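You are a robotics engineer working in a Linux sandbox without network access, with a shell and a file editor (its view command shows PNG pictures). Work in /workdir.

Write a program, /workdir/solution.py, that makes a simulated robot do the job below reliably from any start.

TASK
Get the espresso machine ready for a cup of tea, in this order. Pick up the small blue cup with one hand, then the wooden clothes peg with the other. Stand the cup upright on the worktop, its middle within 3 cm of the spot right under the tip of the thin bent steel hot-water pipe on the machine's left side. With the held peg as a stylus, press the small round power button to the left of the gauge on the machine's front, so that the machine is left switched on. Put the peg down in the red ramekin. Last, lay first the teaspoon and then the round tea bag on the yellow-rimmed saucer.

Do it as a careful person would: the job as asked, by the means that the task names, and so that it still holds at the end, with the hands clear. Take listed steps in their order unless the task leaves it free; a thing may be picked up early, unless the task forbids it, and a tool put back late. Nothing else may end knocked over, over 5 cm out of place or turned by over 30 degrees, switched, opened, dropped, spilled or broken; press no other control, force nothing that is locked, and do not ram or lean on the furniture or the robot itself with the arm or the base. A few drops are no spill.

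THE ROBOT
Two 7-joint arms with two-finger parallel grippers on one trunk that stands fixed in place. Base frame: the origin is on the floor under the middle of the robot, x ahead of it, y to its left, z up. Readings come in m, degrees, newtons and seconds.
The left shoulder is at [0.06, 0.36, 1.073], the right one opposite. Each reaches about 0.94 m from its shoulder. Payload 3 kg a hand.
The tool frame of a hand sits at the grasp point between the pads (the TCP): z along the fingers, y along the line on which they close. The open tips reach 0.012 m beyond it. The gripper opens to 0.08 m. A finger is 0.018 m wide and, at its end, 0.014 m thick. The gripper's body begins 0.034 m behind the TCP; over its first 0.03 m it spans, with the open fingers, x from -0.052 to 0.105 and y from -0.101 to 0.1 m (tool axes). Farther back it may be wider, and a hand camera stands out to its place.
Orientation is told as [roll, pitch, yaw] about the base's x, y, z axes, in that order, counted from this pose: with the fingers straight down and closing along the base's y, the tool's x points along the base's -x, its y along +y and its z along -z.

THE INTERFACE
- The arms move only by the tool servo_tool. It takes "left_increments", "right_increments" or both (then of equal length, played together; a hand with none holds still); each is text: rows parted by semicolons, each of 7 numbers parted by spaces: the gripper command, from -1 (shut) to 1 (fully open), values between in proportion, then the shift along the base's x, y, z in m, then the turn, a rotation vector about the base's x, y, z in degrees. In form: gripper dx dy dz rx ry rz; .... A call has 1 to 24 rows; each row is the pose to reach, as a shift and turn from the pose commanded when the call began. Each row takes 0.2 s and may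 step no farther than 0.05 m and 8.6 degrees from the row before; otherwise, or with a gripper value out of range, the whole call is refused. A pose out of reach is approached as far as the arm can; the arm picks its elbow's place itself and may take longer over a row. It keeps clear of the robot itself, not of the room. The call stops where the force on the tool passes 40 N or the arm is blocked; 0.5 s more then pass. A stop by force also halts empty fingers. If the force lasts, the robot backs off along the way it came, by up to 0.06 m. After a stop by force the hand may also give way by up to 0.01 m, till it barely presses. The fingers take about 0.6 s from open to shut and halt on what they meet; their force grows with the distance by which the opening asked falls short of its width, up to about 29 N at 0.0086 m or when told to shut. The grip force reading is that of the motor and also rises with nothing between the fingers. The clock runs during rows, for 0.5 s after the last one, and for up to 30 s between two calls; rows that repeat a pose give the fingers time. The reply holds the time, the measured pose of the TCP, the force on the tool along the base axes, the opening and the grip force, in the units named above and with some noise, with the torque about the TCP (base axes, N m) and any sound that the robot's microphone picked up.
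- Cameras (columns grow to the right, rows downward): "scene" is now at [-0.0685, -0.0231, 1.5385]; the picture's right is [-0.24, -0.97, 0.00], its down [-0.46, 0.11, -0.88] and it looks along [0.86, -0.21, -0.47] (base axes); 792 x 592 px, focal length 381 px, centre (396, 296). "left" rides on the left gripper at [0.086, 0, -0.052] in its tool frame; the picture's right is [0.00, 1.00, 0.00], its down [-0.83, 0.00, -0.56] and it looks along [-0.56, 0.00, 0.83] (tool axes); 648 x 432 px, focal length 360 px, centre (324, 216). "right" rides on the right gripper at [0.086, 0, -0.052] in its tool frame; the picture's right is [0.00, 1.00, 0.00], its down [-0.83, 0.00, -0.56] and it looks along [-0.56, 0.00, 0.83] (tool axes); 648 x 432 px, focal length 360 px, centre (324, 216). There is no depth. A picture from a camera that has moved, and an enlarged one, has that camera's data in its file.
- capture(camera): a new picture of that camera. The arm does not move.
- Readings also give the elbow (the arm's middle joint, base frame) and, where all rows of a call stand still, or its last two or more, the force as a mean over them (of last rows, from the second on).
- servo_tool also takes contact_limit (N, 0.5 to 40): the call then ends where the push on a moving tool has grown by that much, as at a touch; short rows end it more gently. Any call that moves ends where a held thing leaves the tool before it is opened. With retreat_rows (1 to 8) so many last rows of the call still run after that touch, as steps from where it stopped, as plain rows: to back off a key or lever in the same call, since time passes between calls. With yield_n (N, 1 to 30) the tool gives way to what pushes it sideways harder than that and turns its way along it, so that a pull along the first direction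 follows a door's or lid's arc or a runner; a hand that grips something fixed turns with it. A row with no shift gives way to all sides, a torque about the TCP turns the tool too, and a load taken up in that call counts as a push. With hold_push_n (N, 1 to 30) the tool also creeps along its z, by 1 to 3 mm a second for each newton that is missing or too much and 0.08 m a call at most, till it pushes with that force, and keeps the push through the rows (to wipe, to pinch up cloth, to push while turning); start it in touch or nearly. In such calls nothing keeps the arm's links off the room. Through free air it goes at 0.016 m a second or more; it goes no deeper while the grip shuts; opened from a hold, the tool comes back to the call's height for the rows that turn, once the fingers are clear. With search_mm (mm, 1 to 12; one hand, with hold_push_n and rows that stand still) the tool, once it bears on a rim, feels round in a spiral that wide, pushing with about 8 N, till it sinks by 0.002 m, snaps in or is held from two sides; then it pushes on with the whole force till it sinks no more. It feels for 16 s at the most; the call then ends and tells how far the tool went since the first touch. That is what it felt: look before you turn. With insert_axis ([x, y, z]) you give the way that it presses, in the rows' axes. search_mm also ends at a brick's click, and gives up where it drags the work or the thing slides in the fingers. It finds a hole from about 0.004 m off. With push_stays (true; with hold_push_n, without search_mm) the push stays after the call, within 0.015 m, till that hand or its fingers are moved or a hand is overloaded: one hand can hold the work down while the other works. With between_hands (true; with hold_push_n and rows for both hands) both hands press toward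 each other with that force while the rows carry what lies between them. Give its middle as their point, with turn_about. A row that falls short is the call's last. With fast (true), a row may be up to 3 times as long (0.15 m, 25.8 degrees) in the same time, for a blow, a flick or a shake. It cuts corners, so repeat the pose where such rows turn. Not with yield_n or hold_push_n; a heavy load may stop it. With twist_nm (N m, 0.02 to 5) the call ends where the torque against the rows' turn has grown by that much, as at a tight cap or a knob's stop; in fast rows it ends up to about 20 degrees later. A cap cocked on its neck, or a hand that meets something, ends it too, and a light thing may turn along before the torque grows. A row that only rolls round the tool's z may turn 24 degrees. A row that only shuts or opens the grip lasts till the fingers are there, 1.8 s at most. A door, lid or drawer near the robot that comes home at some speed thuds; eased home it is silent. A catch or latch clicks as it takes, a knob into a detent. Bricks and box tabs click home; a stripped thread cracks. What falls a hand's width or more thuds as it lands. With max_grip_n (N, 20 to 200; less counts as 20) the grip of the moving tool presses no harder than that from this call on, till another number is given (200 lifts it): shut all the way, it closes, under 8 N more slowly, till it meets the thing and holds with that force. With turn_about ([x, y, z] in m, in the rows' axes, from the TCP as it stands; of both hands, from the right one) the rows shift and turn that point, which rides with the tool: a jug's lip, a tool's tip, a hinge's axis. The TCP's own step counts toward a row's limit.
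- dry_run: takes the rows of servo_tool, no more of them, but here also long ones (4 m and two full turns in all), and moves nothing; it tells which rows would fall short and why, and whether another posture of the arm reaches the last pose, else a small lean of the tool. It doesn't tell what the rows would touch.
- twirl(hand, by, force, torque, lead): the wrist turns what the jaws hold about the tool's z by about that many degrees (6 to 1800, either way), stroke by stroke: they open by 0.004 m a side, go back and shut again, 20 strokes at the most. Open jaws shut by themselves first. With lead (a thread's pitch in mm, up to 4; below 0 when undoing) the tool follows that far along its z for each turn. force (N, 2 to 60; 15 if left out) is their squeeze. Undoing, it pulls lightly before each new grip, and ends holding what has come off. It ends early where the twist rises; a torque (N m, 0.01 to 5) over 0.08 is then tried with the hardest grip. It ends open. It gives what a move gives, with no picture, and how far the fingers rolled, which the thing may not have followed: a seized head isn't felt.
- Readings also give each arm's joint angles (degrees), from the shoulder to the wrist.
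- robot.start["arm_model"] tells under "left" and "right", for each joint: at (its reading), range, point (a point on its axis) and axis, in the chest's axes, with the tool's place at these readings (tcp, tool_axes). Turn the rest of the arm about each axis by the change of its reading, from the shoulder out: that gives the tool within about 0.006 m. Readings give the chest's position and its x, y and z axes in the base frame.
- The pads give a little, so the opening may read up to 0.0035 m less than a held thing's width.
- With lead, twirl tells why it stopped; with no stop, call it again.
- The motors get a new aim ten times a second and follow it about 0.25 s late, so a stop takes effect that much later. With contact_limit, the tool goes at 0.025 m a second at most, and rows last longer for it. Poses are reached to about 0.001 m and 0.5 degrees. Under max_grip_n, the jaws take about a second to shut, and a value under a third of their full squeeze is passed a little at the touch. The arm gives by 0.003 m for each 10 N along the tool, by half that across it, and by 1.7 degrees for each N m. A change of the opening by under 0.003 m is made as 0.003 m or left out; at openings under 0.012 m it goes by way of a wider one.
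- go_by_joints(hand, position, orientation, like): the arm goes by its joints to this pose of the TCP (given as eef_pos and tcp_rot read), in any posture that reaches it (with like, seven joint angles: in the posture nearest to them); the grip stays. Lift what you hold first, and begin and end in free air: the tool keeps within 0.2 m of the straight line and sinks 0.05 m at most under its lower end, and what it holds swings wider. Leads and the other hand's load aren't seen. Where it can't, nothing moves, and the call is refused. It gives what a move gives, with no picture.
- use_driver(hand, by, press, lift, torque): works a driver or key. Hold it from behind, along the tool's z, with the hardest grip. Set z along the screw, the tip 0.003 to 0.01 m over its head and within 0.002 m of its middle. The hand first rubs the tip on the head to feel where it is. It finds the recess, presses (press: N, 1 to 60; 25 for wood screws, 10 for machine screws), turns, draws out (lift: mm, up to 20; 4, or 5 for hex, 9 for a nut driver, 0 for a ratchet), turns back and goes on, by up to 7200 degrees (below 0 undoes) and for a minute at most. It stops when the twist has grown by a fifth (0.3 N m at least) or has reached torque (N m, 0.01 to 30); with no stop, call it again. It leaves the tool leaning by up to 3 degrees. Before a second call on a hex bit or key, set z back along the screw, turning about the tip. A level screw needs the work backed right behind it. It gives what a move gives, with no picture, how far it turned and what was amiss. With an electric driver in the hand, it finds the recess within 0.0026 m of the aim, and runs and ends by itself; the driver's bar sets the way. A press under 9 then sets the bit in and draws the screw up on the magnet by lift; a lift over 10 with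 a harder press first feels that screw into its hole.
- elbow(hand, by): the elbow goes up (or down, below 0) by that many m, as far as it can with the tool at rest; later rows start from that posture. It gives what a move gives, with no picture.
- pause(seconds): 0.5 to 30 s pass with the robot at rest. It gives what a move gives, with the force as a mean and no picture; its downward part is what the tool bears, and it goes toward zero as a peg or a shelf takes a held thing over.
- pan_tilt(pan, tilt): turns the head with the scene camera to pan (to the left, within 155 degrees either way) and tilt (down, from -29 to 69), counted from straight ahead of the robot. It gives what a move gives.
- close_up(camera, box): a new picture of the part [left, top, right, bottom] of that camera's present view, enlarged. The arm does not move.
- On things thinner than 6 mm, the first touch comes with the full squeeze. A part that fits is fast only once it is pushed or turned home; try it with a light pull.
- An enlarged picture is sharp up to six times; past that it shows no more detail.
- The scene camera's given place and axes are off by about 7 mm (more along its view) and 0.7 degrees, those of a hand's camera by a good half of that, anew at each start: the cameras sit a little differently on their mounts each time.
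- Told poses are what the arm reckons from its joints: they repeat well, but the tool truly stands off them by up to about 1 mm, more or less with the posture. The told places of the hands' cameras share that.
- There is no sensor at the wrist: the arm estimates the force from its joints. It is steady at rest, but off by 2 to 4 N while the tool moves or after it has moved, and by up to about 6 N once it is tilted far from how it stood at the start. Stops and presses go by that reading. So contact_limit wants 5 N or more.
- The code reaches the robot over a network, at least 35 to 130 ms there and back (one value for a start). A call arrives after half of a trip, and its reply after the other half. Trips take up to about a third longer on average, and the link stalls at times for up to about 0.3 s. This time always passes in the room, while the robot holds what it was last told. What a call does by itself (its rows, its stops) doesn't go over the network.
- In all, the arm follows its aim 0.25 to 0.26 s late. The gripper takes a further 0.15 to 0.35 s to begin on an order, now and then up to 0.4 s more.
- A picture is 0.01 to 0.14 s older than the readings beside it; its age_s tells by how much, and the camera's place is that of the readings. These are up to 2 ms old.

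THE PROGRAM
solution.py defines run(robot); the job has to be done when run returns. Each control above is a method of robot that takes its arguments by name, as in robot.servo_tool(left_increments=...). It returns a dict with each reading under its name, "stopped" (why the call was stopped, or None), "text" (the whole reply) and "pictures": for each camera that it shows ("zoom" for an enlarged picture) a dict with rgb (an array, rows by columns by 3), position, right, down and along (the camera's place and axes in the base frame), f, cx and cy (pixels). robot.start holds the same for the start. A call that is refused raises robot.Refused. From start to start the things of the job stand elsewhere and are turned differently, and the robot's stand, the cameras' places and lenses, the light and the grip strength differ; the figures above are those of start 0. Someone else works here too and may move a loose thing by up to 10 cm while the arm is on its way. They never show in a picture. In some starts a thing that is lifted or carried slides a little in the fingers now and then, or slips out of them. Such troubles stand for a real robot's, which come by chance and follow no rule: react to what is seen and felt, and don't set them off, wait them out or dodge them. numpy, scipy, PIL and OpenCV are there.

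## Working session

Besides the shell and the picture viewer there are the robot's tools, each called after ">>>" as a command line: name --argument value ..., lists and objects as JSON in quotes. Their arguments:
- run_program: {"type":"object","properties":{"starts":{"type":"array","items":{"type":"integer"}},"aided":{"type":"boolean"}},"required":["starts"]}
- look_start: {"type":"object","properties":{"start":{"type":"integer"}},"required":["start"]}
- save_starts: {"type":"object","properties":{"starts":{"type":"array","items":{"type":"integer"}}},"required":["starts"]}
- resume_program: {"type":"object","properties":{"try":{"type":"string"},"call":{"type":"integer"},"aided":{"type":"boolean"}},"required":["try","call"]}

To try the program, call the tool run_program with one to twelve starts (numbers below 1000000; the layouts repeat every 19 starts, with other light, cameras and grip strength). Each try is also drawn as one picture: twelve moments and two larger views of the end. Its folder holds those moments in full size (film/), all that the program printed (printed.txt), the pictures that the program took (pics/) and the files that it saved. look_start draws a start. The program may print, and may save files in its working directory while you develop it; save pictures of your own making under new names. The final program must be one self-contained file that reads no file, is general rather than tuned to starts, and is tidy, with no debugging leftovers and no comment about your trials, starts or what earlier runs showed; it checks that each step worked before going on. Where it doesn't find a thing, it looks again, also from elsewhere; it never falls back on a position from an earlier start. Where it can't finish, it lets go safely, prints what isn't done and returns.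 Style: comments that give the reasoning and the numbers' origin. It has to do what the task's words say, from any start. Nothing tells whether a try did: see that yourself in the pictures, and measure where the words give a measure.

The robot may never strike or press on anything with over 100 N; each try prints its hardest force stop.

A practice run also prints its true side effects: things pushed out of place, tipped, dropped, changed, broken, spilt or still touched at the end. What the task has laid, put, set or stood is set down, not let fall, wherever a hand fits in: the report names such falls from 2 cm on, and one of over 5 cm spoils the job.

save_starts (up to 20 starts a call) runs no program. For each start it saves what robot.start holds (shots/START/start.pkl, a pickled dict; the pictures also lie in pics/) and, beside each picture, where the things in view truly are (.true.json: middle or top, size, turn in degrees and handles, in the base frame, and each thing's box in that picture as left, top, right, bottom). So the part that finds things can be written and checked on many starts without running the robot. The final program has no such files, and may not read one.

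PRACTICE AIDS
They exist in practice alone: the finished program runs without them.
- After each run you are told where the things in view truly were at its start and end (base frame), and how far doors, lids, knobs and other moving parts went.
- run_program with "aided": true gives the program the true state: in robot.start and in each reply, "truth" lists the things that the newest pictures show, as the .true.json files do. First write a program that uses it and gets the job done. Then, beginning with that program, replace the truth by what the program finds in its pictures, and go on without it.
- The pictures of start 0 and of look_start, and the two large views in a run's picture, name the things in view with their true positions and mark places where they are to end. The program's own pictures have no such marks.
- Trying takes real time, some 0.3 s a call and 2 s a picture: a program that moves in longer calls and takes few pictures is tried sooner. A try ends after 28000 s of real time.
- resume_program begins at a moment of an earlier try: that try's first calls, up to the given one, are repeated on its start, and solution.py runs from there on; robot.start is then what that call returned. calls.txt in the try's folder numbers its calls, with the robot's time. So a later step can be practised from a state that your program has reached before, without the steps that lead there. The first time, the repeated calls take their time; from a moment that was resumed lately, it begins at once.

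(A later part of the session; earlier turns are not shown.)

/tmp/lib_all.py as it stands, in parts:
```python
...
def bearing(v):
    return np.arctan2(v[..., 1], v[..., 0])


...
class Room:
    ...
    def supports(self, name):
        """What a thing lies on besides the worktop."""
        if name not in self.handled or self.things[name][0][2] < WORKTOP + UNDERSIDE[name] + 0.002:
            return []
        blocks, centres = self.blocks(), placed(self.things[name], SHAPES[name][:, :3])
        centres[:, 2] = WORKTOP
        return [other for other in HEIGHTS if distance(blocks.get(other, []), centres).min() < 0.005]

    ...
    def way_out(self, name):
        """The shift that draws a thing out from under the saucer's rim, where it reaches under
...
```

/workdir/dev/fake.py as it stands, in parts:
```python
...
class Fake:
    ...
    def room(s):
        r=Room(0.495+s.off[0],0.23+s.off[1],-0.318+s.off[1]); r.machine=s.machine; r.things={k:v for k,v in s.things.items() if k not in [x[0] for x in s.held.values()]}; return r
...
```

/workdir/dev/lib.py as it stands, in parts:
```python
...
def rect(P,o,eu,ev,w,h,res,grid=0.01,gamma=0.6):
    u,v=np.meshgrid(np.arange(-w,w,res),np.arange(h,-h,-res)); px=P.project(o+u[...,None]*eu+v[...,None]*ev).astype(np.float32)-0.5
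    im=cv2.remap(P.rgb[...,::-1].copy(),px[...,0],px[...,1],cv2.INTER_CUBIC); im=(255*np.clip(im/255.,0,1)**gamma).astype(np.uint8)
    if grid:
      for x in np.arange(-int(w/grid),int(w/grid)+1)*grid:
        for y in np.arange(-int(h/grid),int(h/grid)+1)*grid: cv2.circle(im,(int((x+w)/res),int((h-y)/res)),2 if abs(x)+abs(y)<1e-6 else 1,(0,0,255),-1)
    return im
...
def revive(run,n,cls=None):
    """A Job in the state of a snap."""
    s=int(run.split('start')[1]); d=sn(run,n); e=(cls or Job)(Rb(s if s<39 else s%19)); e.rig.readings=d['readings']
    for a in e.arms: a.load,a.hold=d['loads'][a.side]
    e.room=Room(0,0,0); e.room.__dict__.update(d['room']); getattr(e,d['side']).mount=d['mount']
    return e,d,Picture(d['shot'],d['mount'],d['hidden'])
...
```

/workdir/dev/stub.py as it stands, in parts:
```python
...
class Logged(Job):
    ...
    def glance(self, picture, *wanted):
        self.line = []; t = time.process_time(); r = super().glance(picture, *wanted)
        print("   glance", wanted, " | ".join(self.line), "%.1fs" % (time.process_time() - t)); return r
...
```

```bash
cd /workdir && cat src/p8*.py; cat dev/stub.py dev/stress.py dev/build.sh dev/lib.py dev/ed.py; ls; ls tries 2>/dev/null | tail -40
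```

```text
# ---------------------------------------------------------------- looking

MOVED = 0.012           # a smaller change in a thing's place may be an error of measurement
MOVED_AT_MOST = 0.12    # someone else may move a thing by 0.1 m


class Eyes(Hands):
    """Keeps what is known of the room up to date with the hand cameras."""

    def __init__(self, robot):
        super().__init__(robot)
        self.pads, self.panels = {}, []
        self.first_pictures = []
        for arm in self.arms:
            shot, (p, R) = robot.start["pictures"][arm.side], arm.pose
            corners = placed((p, R), PAD_CORNERS)
            pixels, quality = pad_corners(Picture(shot, arm.mount), corners)
            # Without a clear match the camera is taken as specified.
            self.pads[arm] = (shot, corners, pixels) if quality > 0.4 else (shot, corners[:0], pixels[:0])
            arm.mount = calibrate(self.pads[arm])[0]
            self.first_pictures.append(self.picture(arm.side, arm.mount, shot))

    def picture(self, camera, mount, shot=None):
        shot = shot or self.rig.call("capture", camera=camera)["pictures"][camera]
        hidden = [np.c_[centres[0], radii] for centres, radii in (arm.spheres() for arm in self.arms)]
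        return Picture(shot, mount, np.concatenate(hidden))

    def view(self, arm):
        return self.picture(arm.side, arm.mount)

    def see_room(self):
        """Finds the worktop's edges anywhere within the arms' reach. Each is measured by the hand
        that begins more nearly over it; the head looks last."""
        left, right = self.first_pictures

        def pictures(*first):
            yield from first
            self.rig.call("pan_tilt", pan=self.rng.uniform(-20, 10), tilt=40)
            yield self.picture("scene", np.zeros(6))
        # From the robot's side, the worktop's dark front face adds about 0.01 m.
        front = border(pictures(right, left), [0, -0.25], [0, 0.1], -X, (0.35, 0.75)) + 0.01
        wall = border(pictures(left, right), [front + 0.02, 0], [front + 0.3, 0], Y, (0, 0.5))
        # The hob's dark skirt looks like worktop for 0.007 m.
        hob = border(pictures(right, left), [front + 0.08, 0], [front + 0.35, 0], -Y, (-0.55, -0.1)) + 0.007
        self.room = Room(front, wall, hob)

    def see_machine(self):
        """Looks for the panel with the right camera. Every view of it improves the machine's pose
        and that camera's calibration. Returns the picture."""
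        room, picture = self.room, self.view(self.right)
        if room.machine is None:
            depths, widths = np.arange(0.2, 0.5, 0.005), np.arange(room.hob, room.wall, 0.005)
            places, yaws = grid(room.front + depths, widths, [PANEL_HEIGHT]), np.arange(-1.5, 0.5, 0.15)
        else:
            places = room.machine[0] + grid(*[np.arange(-3, 4) * 0.004] * 2, [0])
            yaws = bearing(room.machine[1][:, 0]) + np.array([-0.02, 0.02])
        score, pose = spot_thing(picture, panel_edges, places, yaws, rise=0.003)
        if score < 0.65:          # the gauge and one button make that much
            raise Setback("the machine's panel is not in sight")
        self.panels.append((picture.shot, picture.project(placed(pose, np.array([BUTTON, -BUTTON])))))
        guess = [*pose[0][:2], bearing(pose[1][:, 0])]
        self.right.mount, room.machine = calibrate(self.pads[self.right], self.panels, guess)
        picture.correct(self.right.mount)
        return picture

    def see_peg(self, picture):
        """Measures how the peg lies in the left hand. Of that arm, only the fingers hide it."""
        left, own = self.left, fingers(self.left.opening)
        picture = Picture(picture.shot, self.right.mount, np.c_[placed(left.pose, own[:, :3]), own[:, 3]])
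        left.hold = peg_hold(picture, left.pose, left.hold)

    def find(self, picture, name, reach, flattest):
        """The pose of a thing within reach of where it was last seen, or None. Places are left out
        where the sight is flatter than given, something else is in it, or it is far off the picture.
        A thing that has been in a hand may lie on a holder, or partly so."""
        room, look, last = self.room, LOOKS[name], self.room.last_seen.get(name)
        ignored, uneven = {name, "worktop", *(() if name in RESTS else RESTS)}, {}
        if name in room.handled:
            ignored.update(HEIGHTS)
            uneven = dict(settle=partial(room.settle, name), retint=partial(room.retint, name))
        depths, widths = np.arange(0, 0.45, 0.004), np.arange(room.hob, room.wall, 0.004)
        places = grid(room.front + depths, widths, [WORKTOP + look.origin])
        if last is not None:
            places = places[spread(places, last) < reach]
        sights = picture.sight(places)
        rays = (places + (look.top - look.origin) * UP)[:, None] + sights[:, None] * column(np.arange(12) * 0.008)
        clear = distance(room.all_but(ignored), rays).min(1) > 0
        clear &= (sights[:, 2] > flattest) & (sights @ picture.axes[:, 2] < -0.5)
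        score, pose = spot_thing(picture, look.model, places[clear], look.yaws, **uneven)
        # Right at the worktop's edge, a strip of floor can look like a peg.
        if score < look.least or pose[0][0] < room.front + 0.005:
            score, pose = 0, None
        holder = uneven and room.things.get(RESTS[name].holder)
        resting = holder and spot_resting(picture, name, holder[0], score)
        return only(room.settle(name, np.r_[resting[0], bearing(resting[1][:, 0])][None])) if resting else pose

    def glance(self, picture, *wanted):
        """Measures the wanted things, and notes which of the others have been moved. Returns the
        names of those seen. Only the wanted ones are trusted to a sight flatter than 27 degrees."""
        room, seen = self.room, set()
        for name in LOOKS:
            if name in (self.left.load, self.right.load) or (name in room.handled and name not in wanted):
                continue
            old, flattest = room.things.get(name), 0.0 if name in wanted else 0.45
            pose = old and self.find(picture, name, MOVED, flattest)
            pose = pose or self.find(picture, name, MOVED_AT_MOST if old else 1.0, flattest)
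            stayed = old and pose and np.linalg.norm(pose[0] - old[0]) < MOVED
            if pose and name == "cup":
                pose = handle_pose(picture, pose[0]) or (stayed and (pose[0], old[1]))
            elif pose and old and name in ("peg", "tea bag") and pose[1][:, 0] @ old[1][:, 0] < 0:
                pose = pose[0], pose[1] @ turn(UP, np.pi)       # both ends look alike
            if pose:
                seen.add(name)
                if name in wanted or not stayed:
                    room.note(name, pose)
        return seen

    def overlook(self, arm, target, distances, anew):
        """Aims a camera at the target from as steeply above as can be; anew, from some other side."""
        wish = anew * 0.5 * heading(self.rng.uniform(-1.5, 2.5)) - UP
        self.aim(arm, target, distances, (0.8, 1.55), cost=lambda camera: -5 * camera[:, :, 2] @ wish)

    def locate(self, name):
        """Makes sure that a thing's place is known. It is looked for from above: where it was last
        seen, then elsewhere, with a hand that is free if there is one."""
        room = self.room
        arm = self.left if self.right.load and not self.left.load else self.right
        for attempt in range(4):
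            if name in room.things:
                return
            target = np.array([room.front + 0.16, self.rng.uniform(room.hob + 0.15, room.wall - 0.15), WORKTOP])
            if attempt % 2 == 0 and name in room.last_seen:     # but not under the machine or at the cabinet
                limits = [room.front, room.hob], [room.front + 0.27, room.wall - 0.05]
                target[:2] = np.clip(room.last_seen[name][:2], *limits)
            if attempt == 1 and not self.other(arm).load:
                self.park(self.other(arm))
            self.overlook(arm, target, (0.33, 0.45), attempt > 0)
            self.glance(self.view(arm), name)
        if name not in room.things:
            raise Setback(f"the {name} is nowhere to be seen")

    def confirm(self, picture, name):
        """The thing must be seen; otherwise its place is forgotten."""
        if name not in self.glance(picture, name):
            self.room.things.pop(name, None)
            raise Setback(f"the {name} is not where it was")

    def rests(self, name):
        """Whether a thing is seen in or on its holder: from where the right hand is, else from above."""
        room, holder = self.room, RESTS[name].holder
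        for attempt in range(3):
            if attempt:
                self.locate(holder)
                self.overlook(self.right, room.things[holder][0], (0.24, 0.35), attempt > 1)
            picture = self.view(self.right)
            if holder not in self.glance(picture, holder):
                if attempt:
                    del room.things[holder]
                continue
            pose = spot_resting(picture, name, room.things[holder][0])
            if pose:
                room.note(name, pose)
                return True
        room.things.pop(name, None)
        return False

    def cup_stands(self):
        """Whether the cup is seen upright under the pipe: its axis and its middle, which the handle
        puts 0.02 m off the axis, must both lie within 0.03 m less the error of measurement."""
        room = self.room
        if "cup" not in self.glance(self.view(self.right), "cup"):
            room.things.pop("cup", None)
            self.locate("cup")
        place, axes = room.things["cup"]
        return max(np.linalg.norm(place + out * axes[:, 0] - room.spot) for out in (0, 0.02)) < 0.025

# ================= development stub: logs the detectors against the truth
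import pickle, time
NAMES = {"cup": "espresso cup", "peg": "dolly peg", "spoon": "teaspoon", "tea bag": "tea bag", "saucer": "saucer", "ramekin": "ramekin"}
def true_pose(name, t):
    c = np.array(t["centre"]); yaw = np.radians(t.get("yaw", 0))
    if name == "peg": return level_pose(c, yaw + np.pi / 2)
    if name == "cup": c = c - 0.0195 * heading(yaw)
    z = t["foot_top_z"][0] if "foot_top_z" in t else max(WORKTOP, t["top_z"] - 0.011)
    return level_pose([c[0], c[1], z], yaw)
def truth_of(reply):
    t = reply.get("truth", [])
    if isinstance(t, dict): t = t.get("things", t)
    return {x["name"]: x for x in t}
_spot, _hold, _glow, _resting = spot_thing, peg_hold, lamp_glow, spot_resting
LAST = [0]
def spot_thing(*a, **k):
    r = _spot(*a, **k); LAST[0] = r[0]; return r
def peg_hold(picture, tool, hold):
    r = _hold(picture, tool, hold); print("   peg hold", (1000 * (r[0] - hold[0])).round(1), round(np.degrees(np.arccos(min(1, r[1][:, 0] @ hold[1][:, 0]))), 1), "KEPT" * (r is hold)); return r
def lamp_glow(*a):
    r = _glow(*a); print("   lamp", round(r, 2)); return r
def spot_resting(picture, name, middle, *a):
    r = _resting(picture, name, middle, *a); print("   resting", name, round(LAST[0], 2), r and (r[0] - middle).round(3)); return r
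class Logged(Job):
    score = property(lambda self: LAST[0])
    def attempt(self, step):
        r = super().attempt(step); print("STEP", step.__name__, r, self.rig.readings["time_s"]); return r
    count = 0; T = {}; off = None; calls = 0
    def __init__(self, robot):
        self.T = self.T0 = truth_of(robot.start); self.was = {n: np.array(t["centre"]) for n, t in self.T.items() if "centre" in t}
        if "hot water spout spot" in self.T: self.off = np.array(self.T["hot water spout spot"]["top"]) - [0.777, 0.066, 0.92]
        super().__init__(robot)
        call = self.rig.call
        def counted(control, **a):
            self.calls += 1; r = call(control, **a)
            if r.get("heard"): print("   heard", self.calls, r["heard"])
            if r.get("stopped"): print("   stopped", self.calls, str(r["stopped"])[:150])
            return r
        self.rig.call = counted
    def picture(self, camera, mount, shot=None):
        if shot is None:
            reply = self.rig.call("capture", camera=camera); shot = reply["pictures"][camera]; self.T = truth_of(reply)
        p = super().picture(camera, mount, shot)
        self.count += 1; p.n = self.count
        import inspect; tag = [f.function for f in inspect.stack(0)[1:5] if f.function not in ("view", "<lambda>")][:2]
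        print(f" snap {self.count} call {self.calls} t {self.rig.readings['time_s']} {camera} {tag}")
        if SAVE:
            pickle.dump(dict(tag=tag[0], side=camera, shot=shot, truth=self.T, mount=mount, hidden=p.hidden, room=self.room and dict(self.room.__dict__),
                             readings={k: v for k, v in self.rig.readings.items() if k not in ("pictures", "truth")},
                             loads={a.side: (a.load, a.hold) for a in (self.left, self.right)}), open(f"snap{self.count:02d}.pkl", "wb"))
        for name, full in NAMES.items():
            t = self.T.get(full)
            if not t: continue
            arm = [a for a in self.arms if a.load == name]
            if arm: self.was.pop(full, None)
            if arm and name != "tea bag":
                a = arm[0]
                c = placed(compose(a.pose, a.hold), np.array([{"cup": [0.0195, 0, 0.029], "peg": [0, 0, 0], "spoon": [0, 0, 0.007]}[name]], float))[0]
                d = (np.array(t["centre"]) - c) @ a.pose[1]
                if np.linalg.norm(d) > 0.004: print("   TRUE hold off", name, "tool mm", (1000 * d).round(1), t.get("tilt"), "open", a.opening)
            elif not arm:
                if full in self.was and np.linalg.norm(self.was[full] - t["centre"]) > 0.004: print("   TRUE moved", name, self.was[full], t["centre"], t.get("tilt"))
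                self.was[full] = np.array(t["centre"])
        return p
    def find(self, picture, name, reach, flattest):
        r = super().find(picture, name, reach, flattest); t = self.T.get(NAMES[name])
        s = f"{name[:3]}{'*' if reach > MOVED else ''} {self.score:.2f}"
        if r is None: s += " -"
        elif t:
            tp = true_pose(name, t); dy = np.degrees(wrap(bearing(r[1][:, 0]) - bearing(tp[1][:, 0])))
            if name == "peg": dy = (dy + 90) % 180 - 90
            e = 1000 * np.linalg.norm((r[0] - tp[0])[:2])
            s += f" {e:.0f}mm" + (f" {dy:.0f}d" if name in ("peg", "spoon") else "") + (" WRONG" if e > 12 else "")
        elif self.T: s += " NOT-IN-TRUTH"
        if self.score: self.line.append(s)
        return r
    def glance(self, picture, *wanted):
        self.line = []; t = time.process_time(); r = super().glance(picture, *wanted)
        print("   glance", wanted, " | ".join(self.line), "%.1fs" % (time.process_time() - t)); return r
    def see_machine(self):
        p = super().see_machine(); print("   panel", round(LAST[0], 2))
        if self.off is not None: print("   machine err", (1000 * (self.room.machine[0] - self.off - [0.8575, -0.05, 1.203])).round(1), round(np.degrees(bearing(self.room.machine[1][:, 0])) + 38, 1))
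        return p
    def plan(self, arm, space, propose, bounds, purpose, **o):
        t = time.process_time(); plan = super().plan(arm, space, propose, bounds, purpose, **o)
        gap = space.follow(plan.postures[:1], plan.leg._replace(poses=[(p[None], R[None]) for p, R in plan.poses]))[1]
        if "view" not in purpose: print("  plan", arm.side, purpose, plan.choice.round(3), "gap %.4f" % gap[0], "q", np.degrees(plan.postures[0]).round(), "%.1fs" % (time.process_time() - t))
        return plan
    def take(self, arm, name, *uses):
        had = arm.load; super().take(arm, name, *uses)
        if not had: print("  took", name, arm.opening)
SAVE = True
def run(robot):
    import io, contextlib, traceback
    np.set_printoptions(suppress=True, linewidth=200); out = io.StringIO()
    with contextlib.redirect_stdout(out):
        try: Logged(robot).run()
        except Exception: print("CRASH", traceback.format_exc())
    open("log.txt", "w").write(out.getvalue())
    for l in out.getvalue().splitlines():
        if any(k in l for k in ("Setback", "TRUE", "WRONG", "NOT-IN", "CRASH", "done", "KEPT")) and not l.endswith("click"): print(l.strip()[:130])
    print("cpu", round(time.process_time()))

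# ================= development stress test: drops loads on purpose
_Logged = Logged
class Logged(_Logged):
    def __init__(self, robot):
        super().__init__(robot)
        self.dice = np.random.default_rng(int(time.time() * 1000) % 100000)
        self.left_to_drop = {n: int(self.dice.integers(0, 3)) for n in DROP}
        for arm in self.arms:
            def hop(q, arm=arm, plain=arm.hop):
                name = arm.load
                if name in self.left_to_drop:
                    self.left_to_drop[name] -= 1
                    if self.left_to_drop[name] < 0:
                        for f in self.dice.uniform(0.1, 1, 12):
                            mid = arm.q + f * (q - arm.q); p = compose(arm.chain.pose(mid[None]), arm.hold)[0][0]
                            if p[2] - WORKTOP < DROP[name]:
                                del self.left_to_drop[name]; plain(mid); print("   TRUE DROP", name, p.round(3))
                                arm.grip(FULL_OPENING if name in ("cup", "tea bag") else 0.035)
                                if name == "cup":
                                    arm.load = None; self.room.last_seen[name] = p; self.back_off(arm); raise Setback("the cup was dropped")
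                                arm.grip(0.0); break
                return plain(q)
            arm.hop = hop
DROP = {"cup": 0.05, "peg": 0.09, "spoon": 0.09, "tea bag": 0.09}
#!/bin/sh
cd /workdir; python3 - "$@" <<'P'
import glob,sys
s='\n\n'.join(open(f).read() for f in sorted(glob.glob('src/p*.py')))
for f in sys.argv[1:]: s+=open(f).read()
open('solution.py','w').write(s)
P
import sys,pickle,json,glob,time
src=''.join(open(f).read()+'\n\n' for f in sorted(glob.glob('/workdir/src/p*.py')))
open('/tmp/lib_all.py','w').write(src); exec(compile(src,'/tmp/lib_all.py','exec'))
np.set_printoptions(suppress=True,linewidth=200,precision=4)
def rpose(r,h): return np.array(r[h+'_eef_pos']),Rotation.from_euler('xyz',r[h+'_tcp_rot'],degrees=True).as_matrix()@HOME
def loadpic(path):
    c={k:np.array(v) if isinstance(v,list) else v for k,v in json.load(open(path[:-4]+'.json')).items()}
    c['rgb']=cv2.imread(path)[...,::-1].copy(); return c
def startof(s): return pickle.load(open(f'/workdir/shots/{s}/start.pkl','rb'))
def truth(s):
    T={}
    for c in ['scene','left','right']:
        for t in json.load(open(f'/workdir/shots/{s}/pics/000_{c}.true.json'))['things']: T[t['name']]=t
    return T
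def mounts(s):
    d=startof(s); M={}
    for h in ('left','right'):
        p,R=rpose(d,h); c=p+PAD_CORNERS@R.T; px,ql=pad_corners(Picture(d['pictures'][h],np.zeros(6)),c); M[h]=calibrate((d['pictures'][h],c,px))[0]
    return M
def snap(r,n): return pickle.load(open(glob.glob(f'/workdir/runs/{r:03d}_*')[0]+f'/snap{n:02d}.pkl','rb'))
def rect(P,o,eu,ev,w,h,res,grid=0.01,gamma=0.6):
    u,v=np.meshgrid(np.arange(-w,w,res),np.arange(h,-h,-res)); px=P.project(o+u[...,None]*eu+v[...,None]*ev).astype(np.float32)-0.5
    im=cv2.remap(P.rgb[...,::-1].copy(),px[...,0],px[...,1],cv2.INTER_CUBIC); im=(255*np.clip(im/255.,0,1)**gamma).astype(np.uint8)
    if grid:
      for x in np.arange(-int(w/grid),int(w/grid)+1)*grid:
        for y in np.arange(-int(h/grid),int(h/grid)+1)*grid: cv2.circle(im,(int((x+w)/res),int((h-y)/res)),2 if abs(x)+abs(y)<1e-6 else 1,(0,0,255),-1)
    return im
def sn(run,n): return pickle.load(open(f'/workdir/runs/{run}/snap{int(n):02d}.pkl','rb'))
def offset(s): return np.array(truth(s%19)["hot water spout spot"]["top"])-[0.777,0.066,0.92]
def true_machine(s): return level_pose(np.array([0.8575,-0.05,1.203])+offset(s),np.radians(-38))
NAMES = {"cup": "espresso cup", "peg": "dolly peg", "spoon": "teaspoon", "tea bag": "tea bag", "saucer": "saucer", "ramekin": "ramekin"}
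def true_pose(name, t):
    c = np.array(t["centre"]); yaw = np.radians(t.get("yaw", 0))
    if name == "peg": return level_pose(c, yaw + np.pi / 2)
    if name == "cup": c = c - 0.0195 * heading(yaw)
    z = t["foot_top_z"][0] if "foot_top_z" in t else max(WORKTOP, t["top_z"] - 0.011)
    return level_pose([c[0], c[1], z], yaw)
def hidden_of(d,chains,loads=None):
    out=[]
    for h in ('left','right'):
        ex=loaded(d[h+'_opening'],*loads[h]) if loads and loads[h][0] else fingers(d[h+'_opening'])
        c,r=chains[h].outline(np.radians(d[h+'_joint angles'])[None],ex); out.append(np.c_[c[0],r])
    return np.concatenate(out)
def draw(P,E,pose,slack=0.003,size=256,half=None):
    v=P.votes(E,(pose[0][None],pose[1][None]),slack)[0]; px=P.project(placed(pose,E[:,:3]))
    c=(px.min(0)+px.max(0))/2; h=half or np.ptp(px,axis=0).max()*0.7+5; k=size/2/h
    im=cv2.warpAffine(np.ascontiguousarray(P.rgb[...,::-1]),np.array([[k,0,size/2-k*(c[0]-.5)],[0,k,size/2-k*(c[1]-.5)]]),(size,size),flags=cv2.INTER_CUBIC)
    im=(255*(im/255.)**0.7).astype(np.uint8)
    for p,x in zip(px,v): cv2.circle(im,tuple(np.clip((p-c)*k+size/2,-999,9999).astype(int)),2,(255,0,255) if np.isnan(x) else (0,255,0) if x>0.5 else (0,255,255) if x>0 else (0,0,255),-1)
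    return im
def sheet(ims,cols,name='m1.png'):
    ims=list(ims)
    while len(ims)%cols: ims.append(0*ims[0])
    cv2.imwrite('/workdir/dev/'+name,np.vstack([np.hstack(ims[i:i+cols]) for i in range(0,len(ims),cols)]))
class Rb:
    class Refused(Exception): pass
    def __init__(s,n): s.start=startof(n)
def revive(run,n,cls=None):
    """A Job in the state of a snap."""
    s=int(run.split('start')[1]); d=sn(run,n); e=(cls or Job)(Rb(s if s<39 else s%19)); e.rig.readings=d['readings']
    for a in e.arms: a.load,a.hold=d['loads'][a.side]
    e.room=Room(0,0,0); e.room.__dict__.update(d['room']); getattr(e,d['side']).mount=d['mount']
    return e,d,Picture(d['shot'],d['mount'],d['hidden'])
def why(space,q,extra):
    c,r=space.chain.outline(np.atleast_2d(q),extra); out={}
    for n,b in space.blocks.items():
        for k,x in enumerate(b):
            g=distance([x],c)[0]-r; out[f'{n}{k}']=(round(float(g.min()),4),int(g.argmin()))
    if space.spheres is not None: out['other']=(round(float(space.gap_to_other(c,r)[0]),4),0)
    return sorted(out.items(),key=lambda x:x[1])[:4]
def sub(f,a,b):
    f='/workdir/src/'+[x for x in __import__('os').listdir('/workdir/src') if x.startswith(f)][0]
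    s=open(f).read(); assert s.count(a)==1,(f,a,s.count(a)); open(f,'w').write(s.replace(a,b))
dev
pics
runs
shots
solution.py
src
start0
```

```bash
cd /workdir && ls runs | tr '\n' ' '; echo; ls runs/016_start1 | head -50 | tr '\n' ' '; echo; for r in runs/01[1-6]_*; do echo "$r: $(grep -h -c . $r/printed.txt) $(grep -h 'Setback' $r/printed.txt | cut -c10-70 | tr '\n' '|')"; done
```

```text
002_start0 003_start0 004_start0 005_start6 007_start0 008_start16 008_start17 008_start2 008_start22 008_start28 008_start4 009_start1 010_start1 010_start3 010_start5 011_start39 011_start45 011_start46 011_start47 011_start49 011_start50 012_start50 012_start51 012_start52 012_start53 012_start55 012_start56 013_start57 013_start58 013_start59 013_start60 013_start61 013_start62 013_start63 013_start64 013_start65 013_start66 013_start67 013_start68 014_start69 014_start70 014_start71 014_start72 014_start73 014_start74 014_start75 014_start76 014_start77 014_start78 014_start79 014_start80 015_start71 015_start73 015_start77 016_start1 016_start2 016_start3 016_start4 016_start5 016_start6 016_start7 016_start8 
calls.txt film film.png log.txt pics printed.txt snap01.pkl snap02.pkl snap03.pkl snap04.pkl snap05.pkl snap06.pkl snap07.pkl snap08.pkl snap09.pkl snap10.pkl snap11.pkl snap12.pkl snap13.pkl snap14.pkl snap15.pkl snap16.pkl snap17.pkl snap18.pkl snap19.pkl snap20.pkl snap21.pkl snap22.pkl snap23.pkl snap24.pkl solution.py 
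runs/011_start39: 4 
runs/011_start45: 7 the machine is still off.|
runs/011_start46: 3 
runs/011_start47: 2 
runs/011_start49: 4 
runs/011_start50: 13 the spoon slipped out of the fingers.|the spoon is nowhere to be seen.|the right arm finds no way to take the spoon.|the right arm finds no way to take the spoon.|the right arm finds no way to take the spoon.|the right arm finds no way to take the spoon.|the right arm finds no way to take the spoon.|the right arm finds no way to take the spoon.|
runs/012_start50: 6 the peg slipped out of the fingers.|
runs/012_start51: 5 the machine is still off.|
runs/012_start52: 8 the spoon slipped out of the fingers.|the spoon is not where it was.|
runs/012_start53: 7 the spoon slipped out of the fingers.|
runs/012_start55: 5 
runs/012_start56: 2 
runs/013_start57: 4 
runs/013_start58: 4 
runs/013_start59: 2 
runs/013_start60: 2 
runs/013_start61: 8 the cup slipped out of the fingers.|the cup slipped out of the fingers.|
runs/013_start62: 4 
runs/013_start63: 4 
runs/013_start64: 4 
runs/013_start65: 5 
runs/013_start66: 6 the spoon slipped out of the fingers.|
runs/013_start67: 2 
runs/013_start68: 5 
runs/014_start69: 2 the machine is still off.|
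runs/014_start70: 1 
runs/014_start71: 4 the saucer is not where it was.|the saucer is not where it was.|the saucer is not where it was.|
runs/014_start72: 1 
runs/014_start73: 4 the fingers missed the peg.|things keep moving as the left hand comes to take the peg.|the spoon slipped out of the fingers.|
runs/014_start74: 1 
runs/014_start75: 1 
runs/014_start76: 1 
runs/014_start77: 10 the cup slipped out of the fingers.|the spoon slipped out of the fingers.|things keep moving as the right hand comes to take the spoon.|things keep moving as the right hand comes to take the spoon.|the spoon is not where it was.|things keep moving as the right hand comes to take the spoon.|things keep moving as the right hand comes to take the spoon.|the spoon is not where it was.|things keep moving as the right hand comes to take the spoon.|
runs/014_start78: 1 
runs/014_start79: 1 
runs/014_start80: 2 the cup slipped out of the fingers.|
runs/015_start71: 6 
runs/015_start73: 2 
runs/015_start77: 3 
runs/016_start1: 22 the cup was dropped.|the cup slipped out of the fingers.|the fingers missed the spoon.|the spoon slipped out of the fingers.|the right arm finds no way to take the spoon.|the right arm finds no way to take the spoon.|the right arm finds no way to take the spoon.|the right arm finds no way to take the spoon.|the right arm finds no way to take the spoon.|the right arm finds no way to take the spoon.|
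runs/016_start2: 17 the cup was dropped.|the cup slipped out of the fingers.|the spoon slipped out of the fingers.|the tea bag slipped out of the fingers.|
runs/016_start3: 12 the cup was dropped.|the spoon slipped out of the fingers.|the tea bag slipped out of the fingers.|
runs/016_start4: 10 the cup was dropped.|the spoon slipped out of the fingers.|things keep moving as the right hand comes to take the spoon.|
runs/016_start5: 12 the cup was dropped.|the right arm finds no way to take the cup.|the right arm finds no way to take the cup.|the cup is not where it was.|the right arm finds no way to take the cup.|the cup is not where it was.|the cup is nowhere to be seen.|the cup is nowhere to be seen.|
runs/016_start6: 23 the cup slipped out of the fingers.|the cup was dropped.|the cup slipped out of the fingers.|the fingers missed the spoon.|the spoon slipped out of the fingers.|the fingers missed the spoon.|the fingers missed the spoon.|the fingers missed the spoon.|the fingers missed the spoon.|the fingers missed the spoon.|the tea bag slipped out of the fingers.|
runs/016_start7: 12 the cup is not where it was.|the cup was dropped.|the peg slipped out of the fingers.|the spoon slipped out of the fingers.|
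runs/016_start8: 12 the cup was dropped.|the cup is nowhere to be seen.|the cup is nowhere to be seen.|the cup is nowhere to be seen.|the cup is nowhere to be seen.|the cup is nowhere to be seen.|the cup is nowhere to be seen.|the cup is nowhere to be seen.|
```

```bash
cd /workdir && head -40 runs/016_start2/calls.txt | cut -c1-260; sed -n 1,50p runs/016_start2/log.txt | cut -c1-220
```

```text
1 2.0 s go_by_joints
2 4.5 s go_by_joints
3 6.5 s go_by_joints
4 6.6 s capture
5 9.8 s go_by_joints
6 12.3 s go_by_joints
7 12.4 s capture
8 18.3 s go_by_joints
9 21.2 s go_by_joints
10 21.3 s capture
11 22.5 s servo_tool
12 26.3 s servo_tool
13 28.1 s servo_tool
14 29.2 s servo_tool
15 33.2 s go_by_joints
16 34.8 s servo_tool
17 36.3 s servo_tool
18 39.4 s go_by_joints
19 39.5 s capture
20 43.5 s go_by_joints
21 43.6 s capture
22 44.8 s servo_tool
23 48.6 s servo_tool
24 50.6 s servo_tool
25 51.7 s servo_tool
26 55.8 s go_by_joints
27 57.9 s servo_tool
28 59.3 s servo_tool
29 62.9 s go_by_joints
30 63.0 s capture
31 67.1 s go_by_joints
32 67.2 s capture
33 68.5 s servo_tool
34 72.4 s servo_tool
35 74.2 s servo_tool
36 75.2 s servo_tool
37 79.1 s go_by_joints
38 81.6 s go_by_joints
39 84.4 s go_by_joints
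40 86.2 s servo_tool
 snap 1 call 0 t 0.0 left ['__init__', '__init__']
 snap 2 call 0 t 0.0 right ['__init__', '__init__']
 snap 3 call 4 t 6.5 right ['see_machine', 'see_machine']
   panel 0.84
   machine err [ 4.  -0.9  0. ] -2.3
 snap 4 call 7 t 12.3 right ['see_machine', 'see_machine']
   panel 0.94
   machine err [2.9 0.6 0. ] -0.4
   glance () sau* 0.95 3mm | ram* 0.75 3mm | cup* 0.87 4mm | spo* 0.97 5mm -1d | peg* 0.88 5mm -0d | tea* 0.99 3mm 1.8s
STEP look_round True 12.3
  plan right take the cup [-0.335  0.691  0.044 -0.272  0.698 -0.019  0.001  0.552] gap 0.0132 q [ 48.  33.  -5. 101. -91.  55. -51.] 1.1s
 snap 5 call 10 t 21.2 right ['approach', 'take']
   glance ('cup',) sau 0.43 - | sau* 0.43 - | cup 0.93 2mm | spo 0.92 3mm -5d | peg 0.63 - | peg* 0.63 - | tea* 0.44 - 0.3s
  took cup 0.0584
STEP take_cup True 29.2
  plan left take the peg [ 0.649  0.017  0.096  0.015 -0.222  0.907 -0.031 -0.037 -0.627 -0.374  0.871  0.414] gap 0.0096 q [ 47.  40. -41.  91.  23.  62. 101.] 1.9s
  plan right make room [ 0.689 -0.08   0.955  0.392 -0.006  0.05 ] gap 0.0337 q [  42.   20.  -18.  114. -130.   23.  -34.] 0.4s
   TRUE DROP cup [ 0.697 -0.047  0.959]
Setback: the cup was dropped.
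 snap 6 call 19 t 39.4 right ['locate', 'take']
   TRUE moved cup [0.684 0.041 0.949] [0.713, -0.04, 0.949] 0
   glance ('cup',) sau 1.00 2mm | ram* 0.17 - | cup* 0.88 2mm | spo 0.97 2mm -1d | peg 0.87 1mm 0d | tea 1.00 1mm 0.2s
  plan right take the cup [-0.172  0.829  0.047 -0.477  0.396 -0.174  0.     0.695] gap 0.0132 q [  35.   26.   -3.  111. -114.   44.  -40.] 1.2s
 snap 7 call 21 t 43.5 right ['approach', 'take']
   glance ('cup',) sau 0.32 - | sau* 0.32 - | cup 0.93 3mm | spo 0.99 4mm -3d | peg* 0.31 - | tea* 0.48 - 0.3s
  took cup 0.0584
  plan left take the peg [ 0.725  0.026  0.093  0.    -0.194  0.611 -0.028  0.11  -0.537 -0.293  0.849  0.735] gap 0.0093 q [ 40.  37. -31.  91.  16.  59. 107.] 2.0s
  plan right make room [ 0.737 -0.095  0.961  0.156  0.028 -0.037] gap 0.0388 q [  29.   23.   -6.  109. -135.   32.  -29.] 0.4s
   stopped 26 stopped (right hand): the held thing left the tool; the commanded pose is now the measured one
Setback: the cup slipped out of the fingers.
 snap 8 call 30 t 62.9 right ['locate', 'take']
   TRUE moved cup [ 0.713 -0.04   0.949] [0.733, -0.072, 0.949] 0
   glance ('cup',) sau 0.91 2mm | cup* 0.84 2mm | spo 0.99 2mm -0d | peg 0.71 - | peg* 0.71 - | tea 1.00 1mm 0.4s
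  plan right take the cup [-0.257  0.952  0.051 -0.484  0.3   -0.103  0.     0.758] gap 0.0132 q [  24.   27.    7.  111. -116.   50.  -42.] 1.1s
 snap 9 call 32 t 67.1 right ['approach', 'take']
   glance ('cup',) sau 0.34 - | sau* 0.34 - | cup 0.91 2mm | spo 0.99 4mm -3d | peg* 0.29 - | tea* 0.23 - 0.3s
  took cup 0.0592
  plan left take the peg [ 0.507  0.024  0.035 -0.001 -0.209  0.23   0.046  0.031 -0.667 -0.968  0.836  0.341] gap 0.0093 q [ 66.  63. -74.  89.  60.  76.  85.] 1.9s
  plan right make room [ 0.659 -0.067  0.958  0.316 -0.002 -0.019] gap 0.0341 q [  20.   14.   10.  123. -136.   40.  -31.] 0.4s
 snap 10 call 41 t 86.2 left ['approach', 'take']
   glance ('peg',) ram 0.28 - | ram* 0.28 - | peg 0.93 2mm -0d 0.1s
  took peg 0.0132
STEP take_peg True 94.7
  plan right put the cup down [0.02  0.    0.377] gap 0.0188 q [  27.   49.   15.   76. -116.   43.  -58.] 0.6s
  plan left make room [ 0.64   0.178  1.187 -0.975 -0.196  0.261] gap 0.0391 q [ 65.  50. -87.  64.  43. 120.  39.] 0.4s
 snap 11 call 56 t 110.8 right ['cup_stands', 'place_cup']
   glance ('cup',) cup 0.90 3mm | spo* 0.21 - 0.5s
STEP place_cup True 110.8
  plan left press the button [ 0.004 -0.017 -0.576] gap 0.0358 q [ 66.  52. -73.  61.  65.  66.  57.] 0.4s
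 snap 12 call 63 t 125.0 right ['see_machine', 'see_machine']
```

```bash
cd /workdir && sed -n '/STEP put_peg_away/,$p' runs/016_start3/log.txt | cut -c1-200 | head -60; echo ------; sed -n '/STEP put_peg_away/,$p' runs/016_start1/log.txt | cut -c1-200 | head -50
```

```text
STEP put_peg_away True 146.3
  plan right take the spoon [ 0.01  -0.251 -0.004  0.06   0.993  0.002  0.967  0.259] gap 0.0244 q [ 39.  55. -45.  71.  54.  65. 106.] 1.2s
 snap 14 call 80 t 154.0 right ['approach', 'take']
   glance ('spoon',) sau 0.55 - | sau* 0.55 - | spo 1.00 1mm 1d | tea* 0.25 - 0.2s
  took spoon 0.0046
  plan right put the spoon down [0.875 0.573] gap 0.0433 q [ 50.  26. -33. 104.   7.  66. -35.] 0.6s
   TRUE DROP spoon [ 0.657 -0.161  1.006]
Setback: the spoon slipped out of the fingers.
 snap 15 call 94 t 177.4 right ['locate', 'take']
   TRUE moved spoon [ 0.826 -0.178  0.927] [0.661, -0.161, 0.941] 6
   resting spoon 0.61 [0.022 0.016 0.013]
   glance ('spoon',) sau 0.94 1mm | cup 0.38 - | cup* 0.38 - | spo* 0.61 2mm 177d | tea 1.00 0mm 15.7s
  plan right take the spoon [ 0.008 -0.144  0.005 -0.011  0.802  0.002  2.742 -0.916] gap 0.0198 q [  35.   19.  -17.  117.    5.   37. -171.] 1.2s
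 snap 16 call 98 t 199.9 right ['approach', 'take']
   resting spoon 0.54 [0.024 0.017 0.013]
   glance ('spoon',) sau 0.96 2mm | spo 0.54 2mm 180d | tea 1.00 0mm 0.4s
  took spoon 0.0053
  plan right put the spoon down [ 2.711 -0.29 ] gap 0.0424 q [  33.   19.  -14.  113.    1.   44. -137.] 0.5s
 snap 17 call 105 t 211.3 right ['approach', 'bring']
   TRUE hold off spoon tool mm [-1.6 -0.9 -4.7] 4 open 0.0053
   glance ('saucer',) sau 0.95 2mm | tea 1.00 0mm 0.1s
 snap 18 call 110 t 219.0 right ['rests', 'deliver']
   glance ('saucer',) sau 0.97 2mm | tea 0.92 1mm 0.1s
   resting spoon 0.59 [0.017 0.012 0.013]
STEP <lambda> True 219.0
  plan right take the tea bag [-0.912  0.098  0.016  2.038 -2.025  0.026] gap 0.0276 q [ 62.  25. -35. 111.  12.  47.  74.] 1.4s
 snap 19 call 116 t 230.9 right ['approach', 'take']
   glance ('tea bag',) sau 0.80 2mm | tea 1.00 1mm 0.1s
  took tea bag 0.003
  plan right put the tea bag down [ 1.918 -1.954  0.026] gap 0.0179 q [ 61.  22. -49. 118.  29.  47. -74.] 0.6s
   TRUE DROP tea bag [ 0.627 -0.096  1.001]
Setback: the tea bag slipped out of the fingers.
 snap 20 call 130 t 259.6 right ['locate', 'take']
   TRUE moved tea bag [ 0.61  -0.07   0.925] [0.63, -0.096, 0.925] None
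   resting tea bag 0.0 None
   glance ('tea bag',) sau 0.96 0mm | cup 0.28 - | cup* 0.28 - 0.9s
  plan right take the tea bag [ 1.867 -0.018  0.016 -0.481 -1.896  0.022] gap 0.0060 q [ 40.  24. -16. 108.   7.  49. -86.] 1.5s
 snap 21 call 133 t 265.4 right ['approach', 'take']
   resting tea bag 0.25 None
   glance ('tea bag',) sau 0.67 2mm | cup* 0.11 - | tea 0.25 1mm 0.2s
  took tea bag 0.0038
  plan right put the tea bag down [-0.477 -1.887  0.025] gap 0.0183 q [ 34.  17. -19. 116.   6.  49. -61.] 0.6s
 snap 22 call 141 t 281.9 right ['approach', 'bring']
   glance ('saucer',) sau 0.83 2mm 0.1s
 snap 23 call 146 t 290.1 right ['rests', 'deliver']
   glance ('saucer',) sau 0.93 1mm 0.1s
   resting tea bag 0.92 [-0.009 -0.023  0.007]
STEP <lambda> True 290.1
 snap 24 call 147 t 290.1 right ['rests', 'deliver']
   glance ('saucer',) sau 0.94 1mm 0.1s
   resting spoon 0.5 [0.025 0.014 0.013]
STEP <lambda> True 290.1
 snap 25 call 148 t 290.1 right ['rests', 'deliver']
   glance ('ramekin',) sau 0.93 1mm 0.1s
 snap 26 call 151 t 297.2 right ['rests', 'deliver']
   glance ('ramekin',) ram 0.72 2mm | cup* 0.20 - 0.1s
   resting peg 0.7 [-0.01 -0.    0.04]
STEP put_peg_away True 297.2
 snap 27 call 152 t 297.2 right ['cup_stands', 'place_cup']
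   glance ('cup',) ram 0.72 2mm | cup* 0.19 - 0.1s
------
STEP put_peg_away True 179.3
  plan right take the spoon [ 0.002 -0.325 -0.036  0.603 -0.675  0.002  2.552 -0.875] gap 0.0157 q [ -19.   54.   51.   72.  -45.   91. -182.] 1.2s
 snap 17 call 98 t 186.6 right ['approach', 'take']
   glance ('spoon',) spo 0.92 1mm -3d | tea* 0.35 - 0.2s
Setback: the fingers missed the spoon.
 snap 18 call 108 t 203.9 right ['locate', 'take']
   TRUE moved spoon [ 0.72  -0.24   0.927] [0.809, -0.286, 0.927] 18
   resting spoon 0.0 None
   glance ('spoon',) sau 1.00 1mm | cup* 0.32 - | tea 0.21 - | tea* 0.40 - 17.3s
  plan right take the spoon [ 0.012  0.076 -0.141 -0.005  0.682  0.005  2.537 -0.401] gap 0.0079 q [-11.  50.  29.  68. -34.  67.  27.] 1.3s
 snap 19 call 112 t 228.5 right ['approach', 'take']
   resting spoon 0.0 None
   glance ('spoon',)  0.5s
  took spoon 0.0046
  plan right put the spoon down [ 2.628 -0.607] gap 0.0399 q [ -14.   10.   28.  126.    6.   43. -142.] 0.5s
   TRUE DROP spoon [ 0.751 -0.221  0.977]
Setback: the spoon slipped out of the fingers.
 snap 20 call 126 t 252.9 right ['locate', 'take']
   TRUE moved spoon [ 0.809 -0.286  0.927] [0.667, -0.195, 0.928] 176
   resting spoon 0.0 None
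   glance ('spoon',) sau 1.00 1mm | cup 0.83 1mm | tea 0.43 - | tea* 0.47 - 16.8s
Setback: the right arm finds no way to take the spoon.
Setback: the right arm finds no way to take the spoon.
Setback: the right arm finds no way to take the spoon.
Setback: the right arm finds no way to take the spoon.
Setback: the right arm finds no way to take the spoon.
 snap 21 call 128 t 285.8 right ['rests', 'deliver']
   glance ('saucer',) sau 0.49 - | sau* 0.49 - | ram 0.91 3mm | cup* 0.18 - | tea 1.00 1mm 0.1s
 snap 22 call 130 t 316.4 right ['rests', 'deliver']
   glance ('saucer',) sau 1.00 1mm | tea 0.80 - | tea* 0.80 - 0.1s
   resting spoon 0.27 None
 snap 23 call 132 t 318.8 right ['rests', 'deliver']
   glance ('saucer',) sau 1.00 1mm | cup* 0.20 - | tea 1.00 1mm 0.1s
   resting spoon 0.25 None
 snap 24 call 134 t 321.9 right ['locate', 'take']
   resting spoon 0.29 None
   glance ('spoon',) sau 1.00 1mm | ram 0.52 2mm | cup 0.75 2mm | spo* 0.29 3mm 2d | tea 1.00 1mm 13.4s
Setback: the right arm finds no way to take the spoon.
STEP <lambda> False 321.9
STEP let_go True 345.2
Not done: lay the teaspoon on the saucer; lay the tea bag on the saucer.
```

```bash
cd /workdir && sed -n '/STEP put_peg_away/,$p' runs/016_start6/log.txt | cut -c1-200 | grep -v "snap" | head -70
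```

```text
STEP put_peg_away True 189.1
  plan right take the spoon [ 0.     0.005 -0.135 -0.003  0.334  0.005  0.794  1.   ] gap 0.0109 q [18. 50. -7. 62. -2. 72. 27.] 1.2s
   glance ('spoon',) spo 1.00 2mm -1d 0.1s
Setback: the fingers missed the spoon.
   resting spoon 0.46 None
   glance ('spoon',) sau 1.00 2mm | cup* 0.31 - | spo* 0.46 1mm 2d | tea 1.00 2mm 16.2s
  plan right take the spoon [ 0.003  0.042 -0.141 -0.     0.384  0.003  0.695  0.12 ] gap 0.0097 q [ 22.  49. -13.  65.   2.  68.  26.] 1.3s
   resting spoon 0.53 None
   glance ('spoon',) spo 0.53 1mm 1d 0.6s
  took spoon 0.0048
  plan right put the spoon down [0.772 0.435] gap 0.0434 q [ 26.  14.  -6. 121.  -7.  40. -19.] 0.6s
   TRUE DROP spoon [ 0.635 -0.171  1.008]
Setback: the spoon slipped out of the fingers.
   TRUE moved spoon [ 0.8   -0.207  0.927] [0.628, -0.206, 0.936] 176
   resting spoon 0.67 [-0.016 -0.027  0.013]
   glance ('spoon',) sau 1.00 1mm | ram 0.60 2mm | cup* 0.19 - | spo* 0.67 3mm 1d | tea 1.00 2mm 16.8s
  plan right take the spoon [ 0.011 -0.374 -0.002 -0.043  0.997  0.002  2.558 -0.362] gap 0.0131 q [ 21.  28.  -3.  96.  -7.  76. -21.] 1.3s
   resting spoon 0.79 None
   glance ('spoon',) sau 0.94 1mm | ram 0.24 - | ram* 0.24 - | spo 0.79 3mm 0d | tea 1.00 1mm 0.6s
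Setback: the fingers missed the spoon.
   resting spoon 0.62 [-0.019 -0.03   0.013]
   glance ('spoon',) sau 1.00 2mm | ram 0.29 - | ram* 0.29 - | cup* 0.27 - | spo* 0.62 3mm -0d | tea 1.00 1mm 17.2s
  plan right take the spoon [ 0.012 -0.481 -0.028 -0.003  0.1    0.002  2.616 -1.   ] gap 0.0150 q [ 24.  31.  -6.  91.  -9.  83. -19.] 1.3s
   resting spoon 0.8 None
   glance ('spoon',) sau 0.90 1mm | spo 0.80 3mm 0d | tea 1.00 1mm 0.5s
Setback: the fingers missed the spoon.
   resting spoon 0.69 None
   glance ('spoon',) sau 1.00 1mm | ram 0.85 2mm | spo* 0.69 4mm 1d | tea 1.00 1mm 16.3s
  plan right take the spoon [ 0.012 -0.409 -0.029 -0.003  0.928  0.002  2.787 -0.063] gap 0.0134 q [ 24.  28.  -6.  96.  -8.  77. -20.] 1.4s
   resting spoon 0.79 None
   glance ('spoon',) sau 0.91 0mm | spo 0.79 3mm 1d | tea 1.00 1mm 0.5s
Setback: the fingers missed the spoon.
   resting spoon 0.68 [-0.019 -0.029  0.013]
   glance ('spoon',) sau 1.00 2mm | ram 0.24 - | ram* 0.24 - | cup* 0.25 - | spo* 0.68 3mm 1d | tea 1.00 2mm 16.7s
  plan right take the spoon [ 0.012 -0.519  0.    -0.002  0.085  0.002  2.553 -0.924] gap 0.0145 q [ 22.  33.  -3.  88.  -9.  87. -20.] 1.4s
   resting spoon 0.8 None
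   glance ('spoon',) sau 0.88 1mm | spo 0.80 2mm -1d | tea 1.00 0mm 0.4s
Setback: the fingers missed the spoon.
   TRUE moved spoon [ 0.625 -0.208  0.936] [0.621, -0.21, 0.936] 176
   resting spoon 0.58 [-0.021 -0.03   0.013]
   glance ('spoon',) sau 1.00 2mm | cup* 0.30 - | spo* 0.58 2mm 2d | tea 0.99 2mm 15.2s
  plan right take the spoon [ 0.011 -0.463 -0.032  0.001  1.     0.003  2.764 -0.643] gap 0.0158 q [ 25.  30.  -7.  93.  -8.  81. -19.] 1.2s
   resting spoon 0.8 None
   glance ('spoon',) sau 0.88 1mm | spo 0.80 2mm -0d | tea 1.00 1mm 0.4s
Setback: the fingers missed the spoon.
   glance ('saucer',) sau 0.90 1mm | tea 1.00 1mm 0.1s
   resting spoon 0.81 [-0.019 -0.03   0.013]
STEP <lambda> True 435.1
  plan right take the tea bag [2.066 0.053 0.016 0.297 2.553 0.027] gap 0.0223 q [ 39.  22. -13. 110.  10.  49. -98.] 1.1s
   glance ('tea bag',) sau 0.52 - | sau* 0.52 - | ram 0.65 3mm | tea 1.00 0mm 0.2s
  took tea bag 0.0024
  plan right put the tea bag down [-2.952  2.504  0.03 ] gap 0.0129 q [ 51.  17. -32. 118.   9.  46.  52.] 0.4s
   TRUE DROP tea bag [ 0.645 -0.11   0.992]
Setback: the tea bag slipped out of the fingers.
   TRUE moved tea bag [ 0.61  -0.07   0.925] [0.615, -0.093, 0.926] None
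   resting tea bag 0.26 None
   glance ('tea bag',) sau 1.00 2mm | ram 0.67 1mm | cup 0.52 - | cup* 0.51 - | tea* 0.26 3mm 0.7s
  plan right take the tea bag [ 1.893 -0.034  0.016  0.018  2.349  0.03 ] gap 0.0060 q [ 58.  25. -34. 111.  15.  49. -92.] 1.0s
   resting tea bag 0.0 None
   glance ('tea bag',) sau 0.61 - | sau* 0.61 - | ram 0.65 2mm 0.2s
  took tea bag 0.0048
  plan right put the tea bag down [-0.958  2.487  0.03 ] gap 0.0128 q [  59.   19.  -40.  118.   15.   47. -134.] 0.5s
   glance ('saucer',) sau 0.76 2mm | ram 0.67 2mm 0.1s
   glance ('saucer',) sau 0.82 2mm | ram 0.46 - | ram* 0.48 - 0.1s
   resting tea bag 0.89 [-0.021  0.019  0.007]
STEP <lambda> True 495.6
   glance ('saucer',) sau 0.82 2mm | ram 0.47 - | ram* 0.47 - 0.1s
   resting spoon 0.69 [-0.018 -0.03   0.013]
STEP <lambda> True 495.6
   glance ('ramekin',) sau 0.82 2mm | ram 0.47 - | ram* 0.46 - 0.1s
```

```bash
cd /workdir && cat > dev/t50.py <<'E'
exec(open('/workdir/dev/lib.py').read())
e,d,P=revive('016_start1',24)
e.glance(P,'spoon'); room=e.room
sp=room.things['spoon']; sa=room.things['saucer'][0]
print(sp[0],np.degrees(bearing(sp[1][:,0])),sa, 'saucer in spoon frame',(sa-sp[0])@sp[1], room.supports('spoon'),room.way_out('spoon'))
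print({k:v[0] for k,v in room.things.items()},room.front,room.hob,room.wall)
im=rect(P,np.r_[sp[0][:2],0.925],-Y,X,0.12,0.12,0.0005)
cv2.imwrite('dev/m1.png',im)
E
python3 dev/t50.py
```

```text
[ 0.667  -0.1976  0.92  ] 91.96954242076221 [ 0.5891 -0.2295  0.92  ] saucer in spoon frame [-0.0292  0.0789  0.    ] [] [ 0.005 -0.     0.   ]
{'saucer': array([ 0.5891, -0.2295,  0.92  ]), 'ramekin': array([0.571 , 0.0198, 0.92  ]), 'tea bag': array([ 0.5609, -0.12  ,  0.92  ]), 'cup': array([0.7634, 0.0649, 0.92  ]), 'peg': array([0.5671, 0.0068, 0.96  ]), 'spoon': array([ 0.667 , -0.1976,  0.92  ])} 0.5030000000000001 -0.31999999999999984 0.228
```

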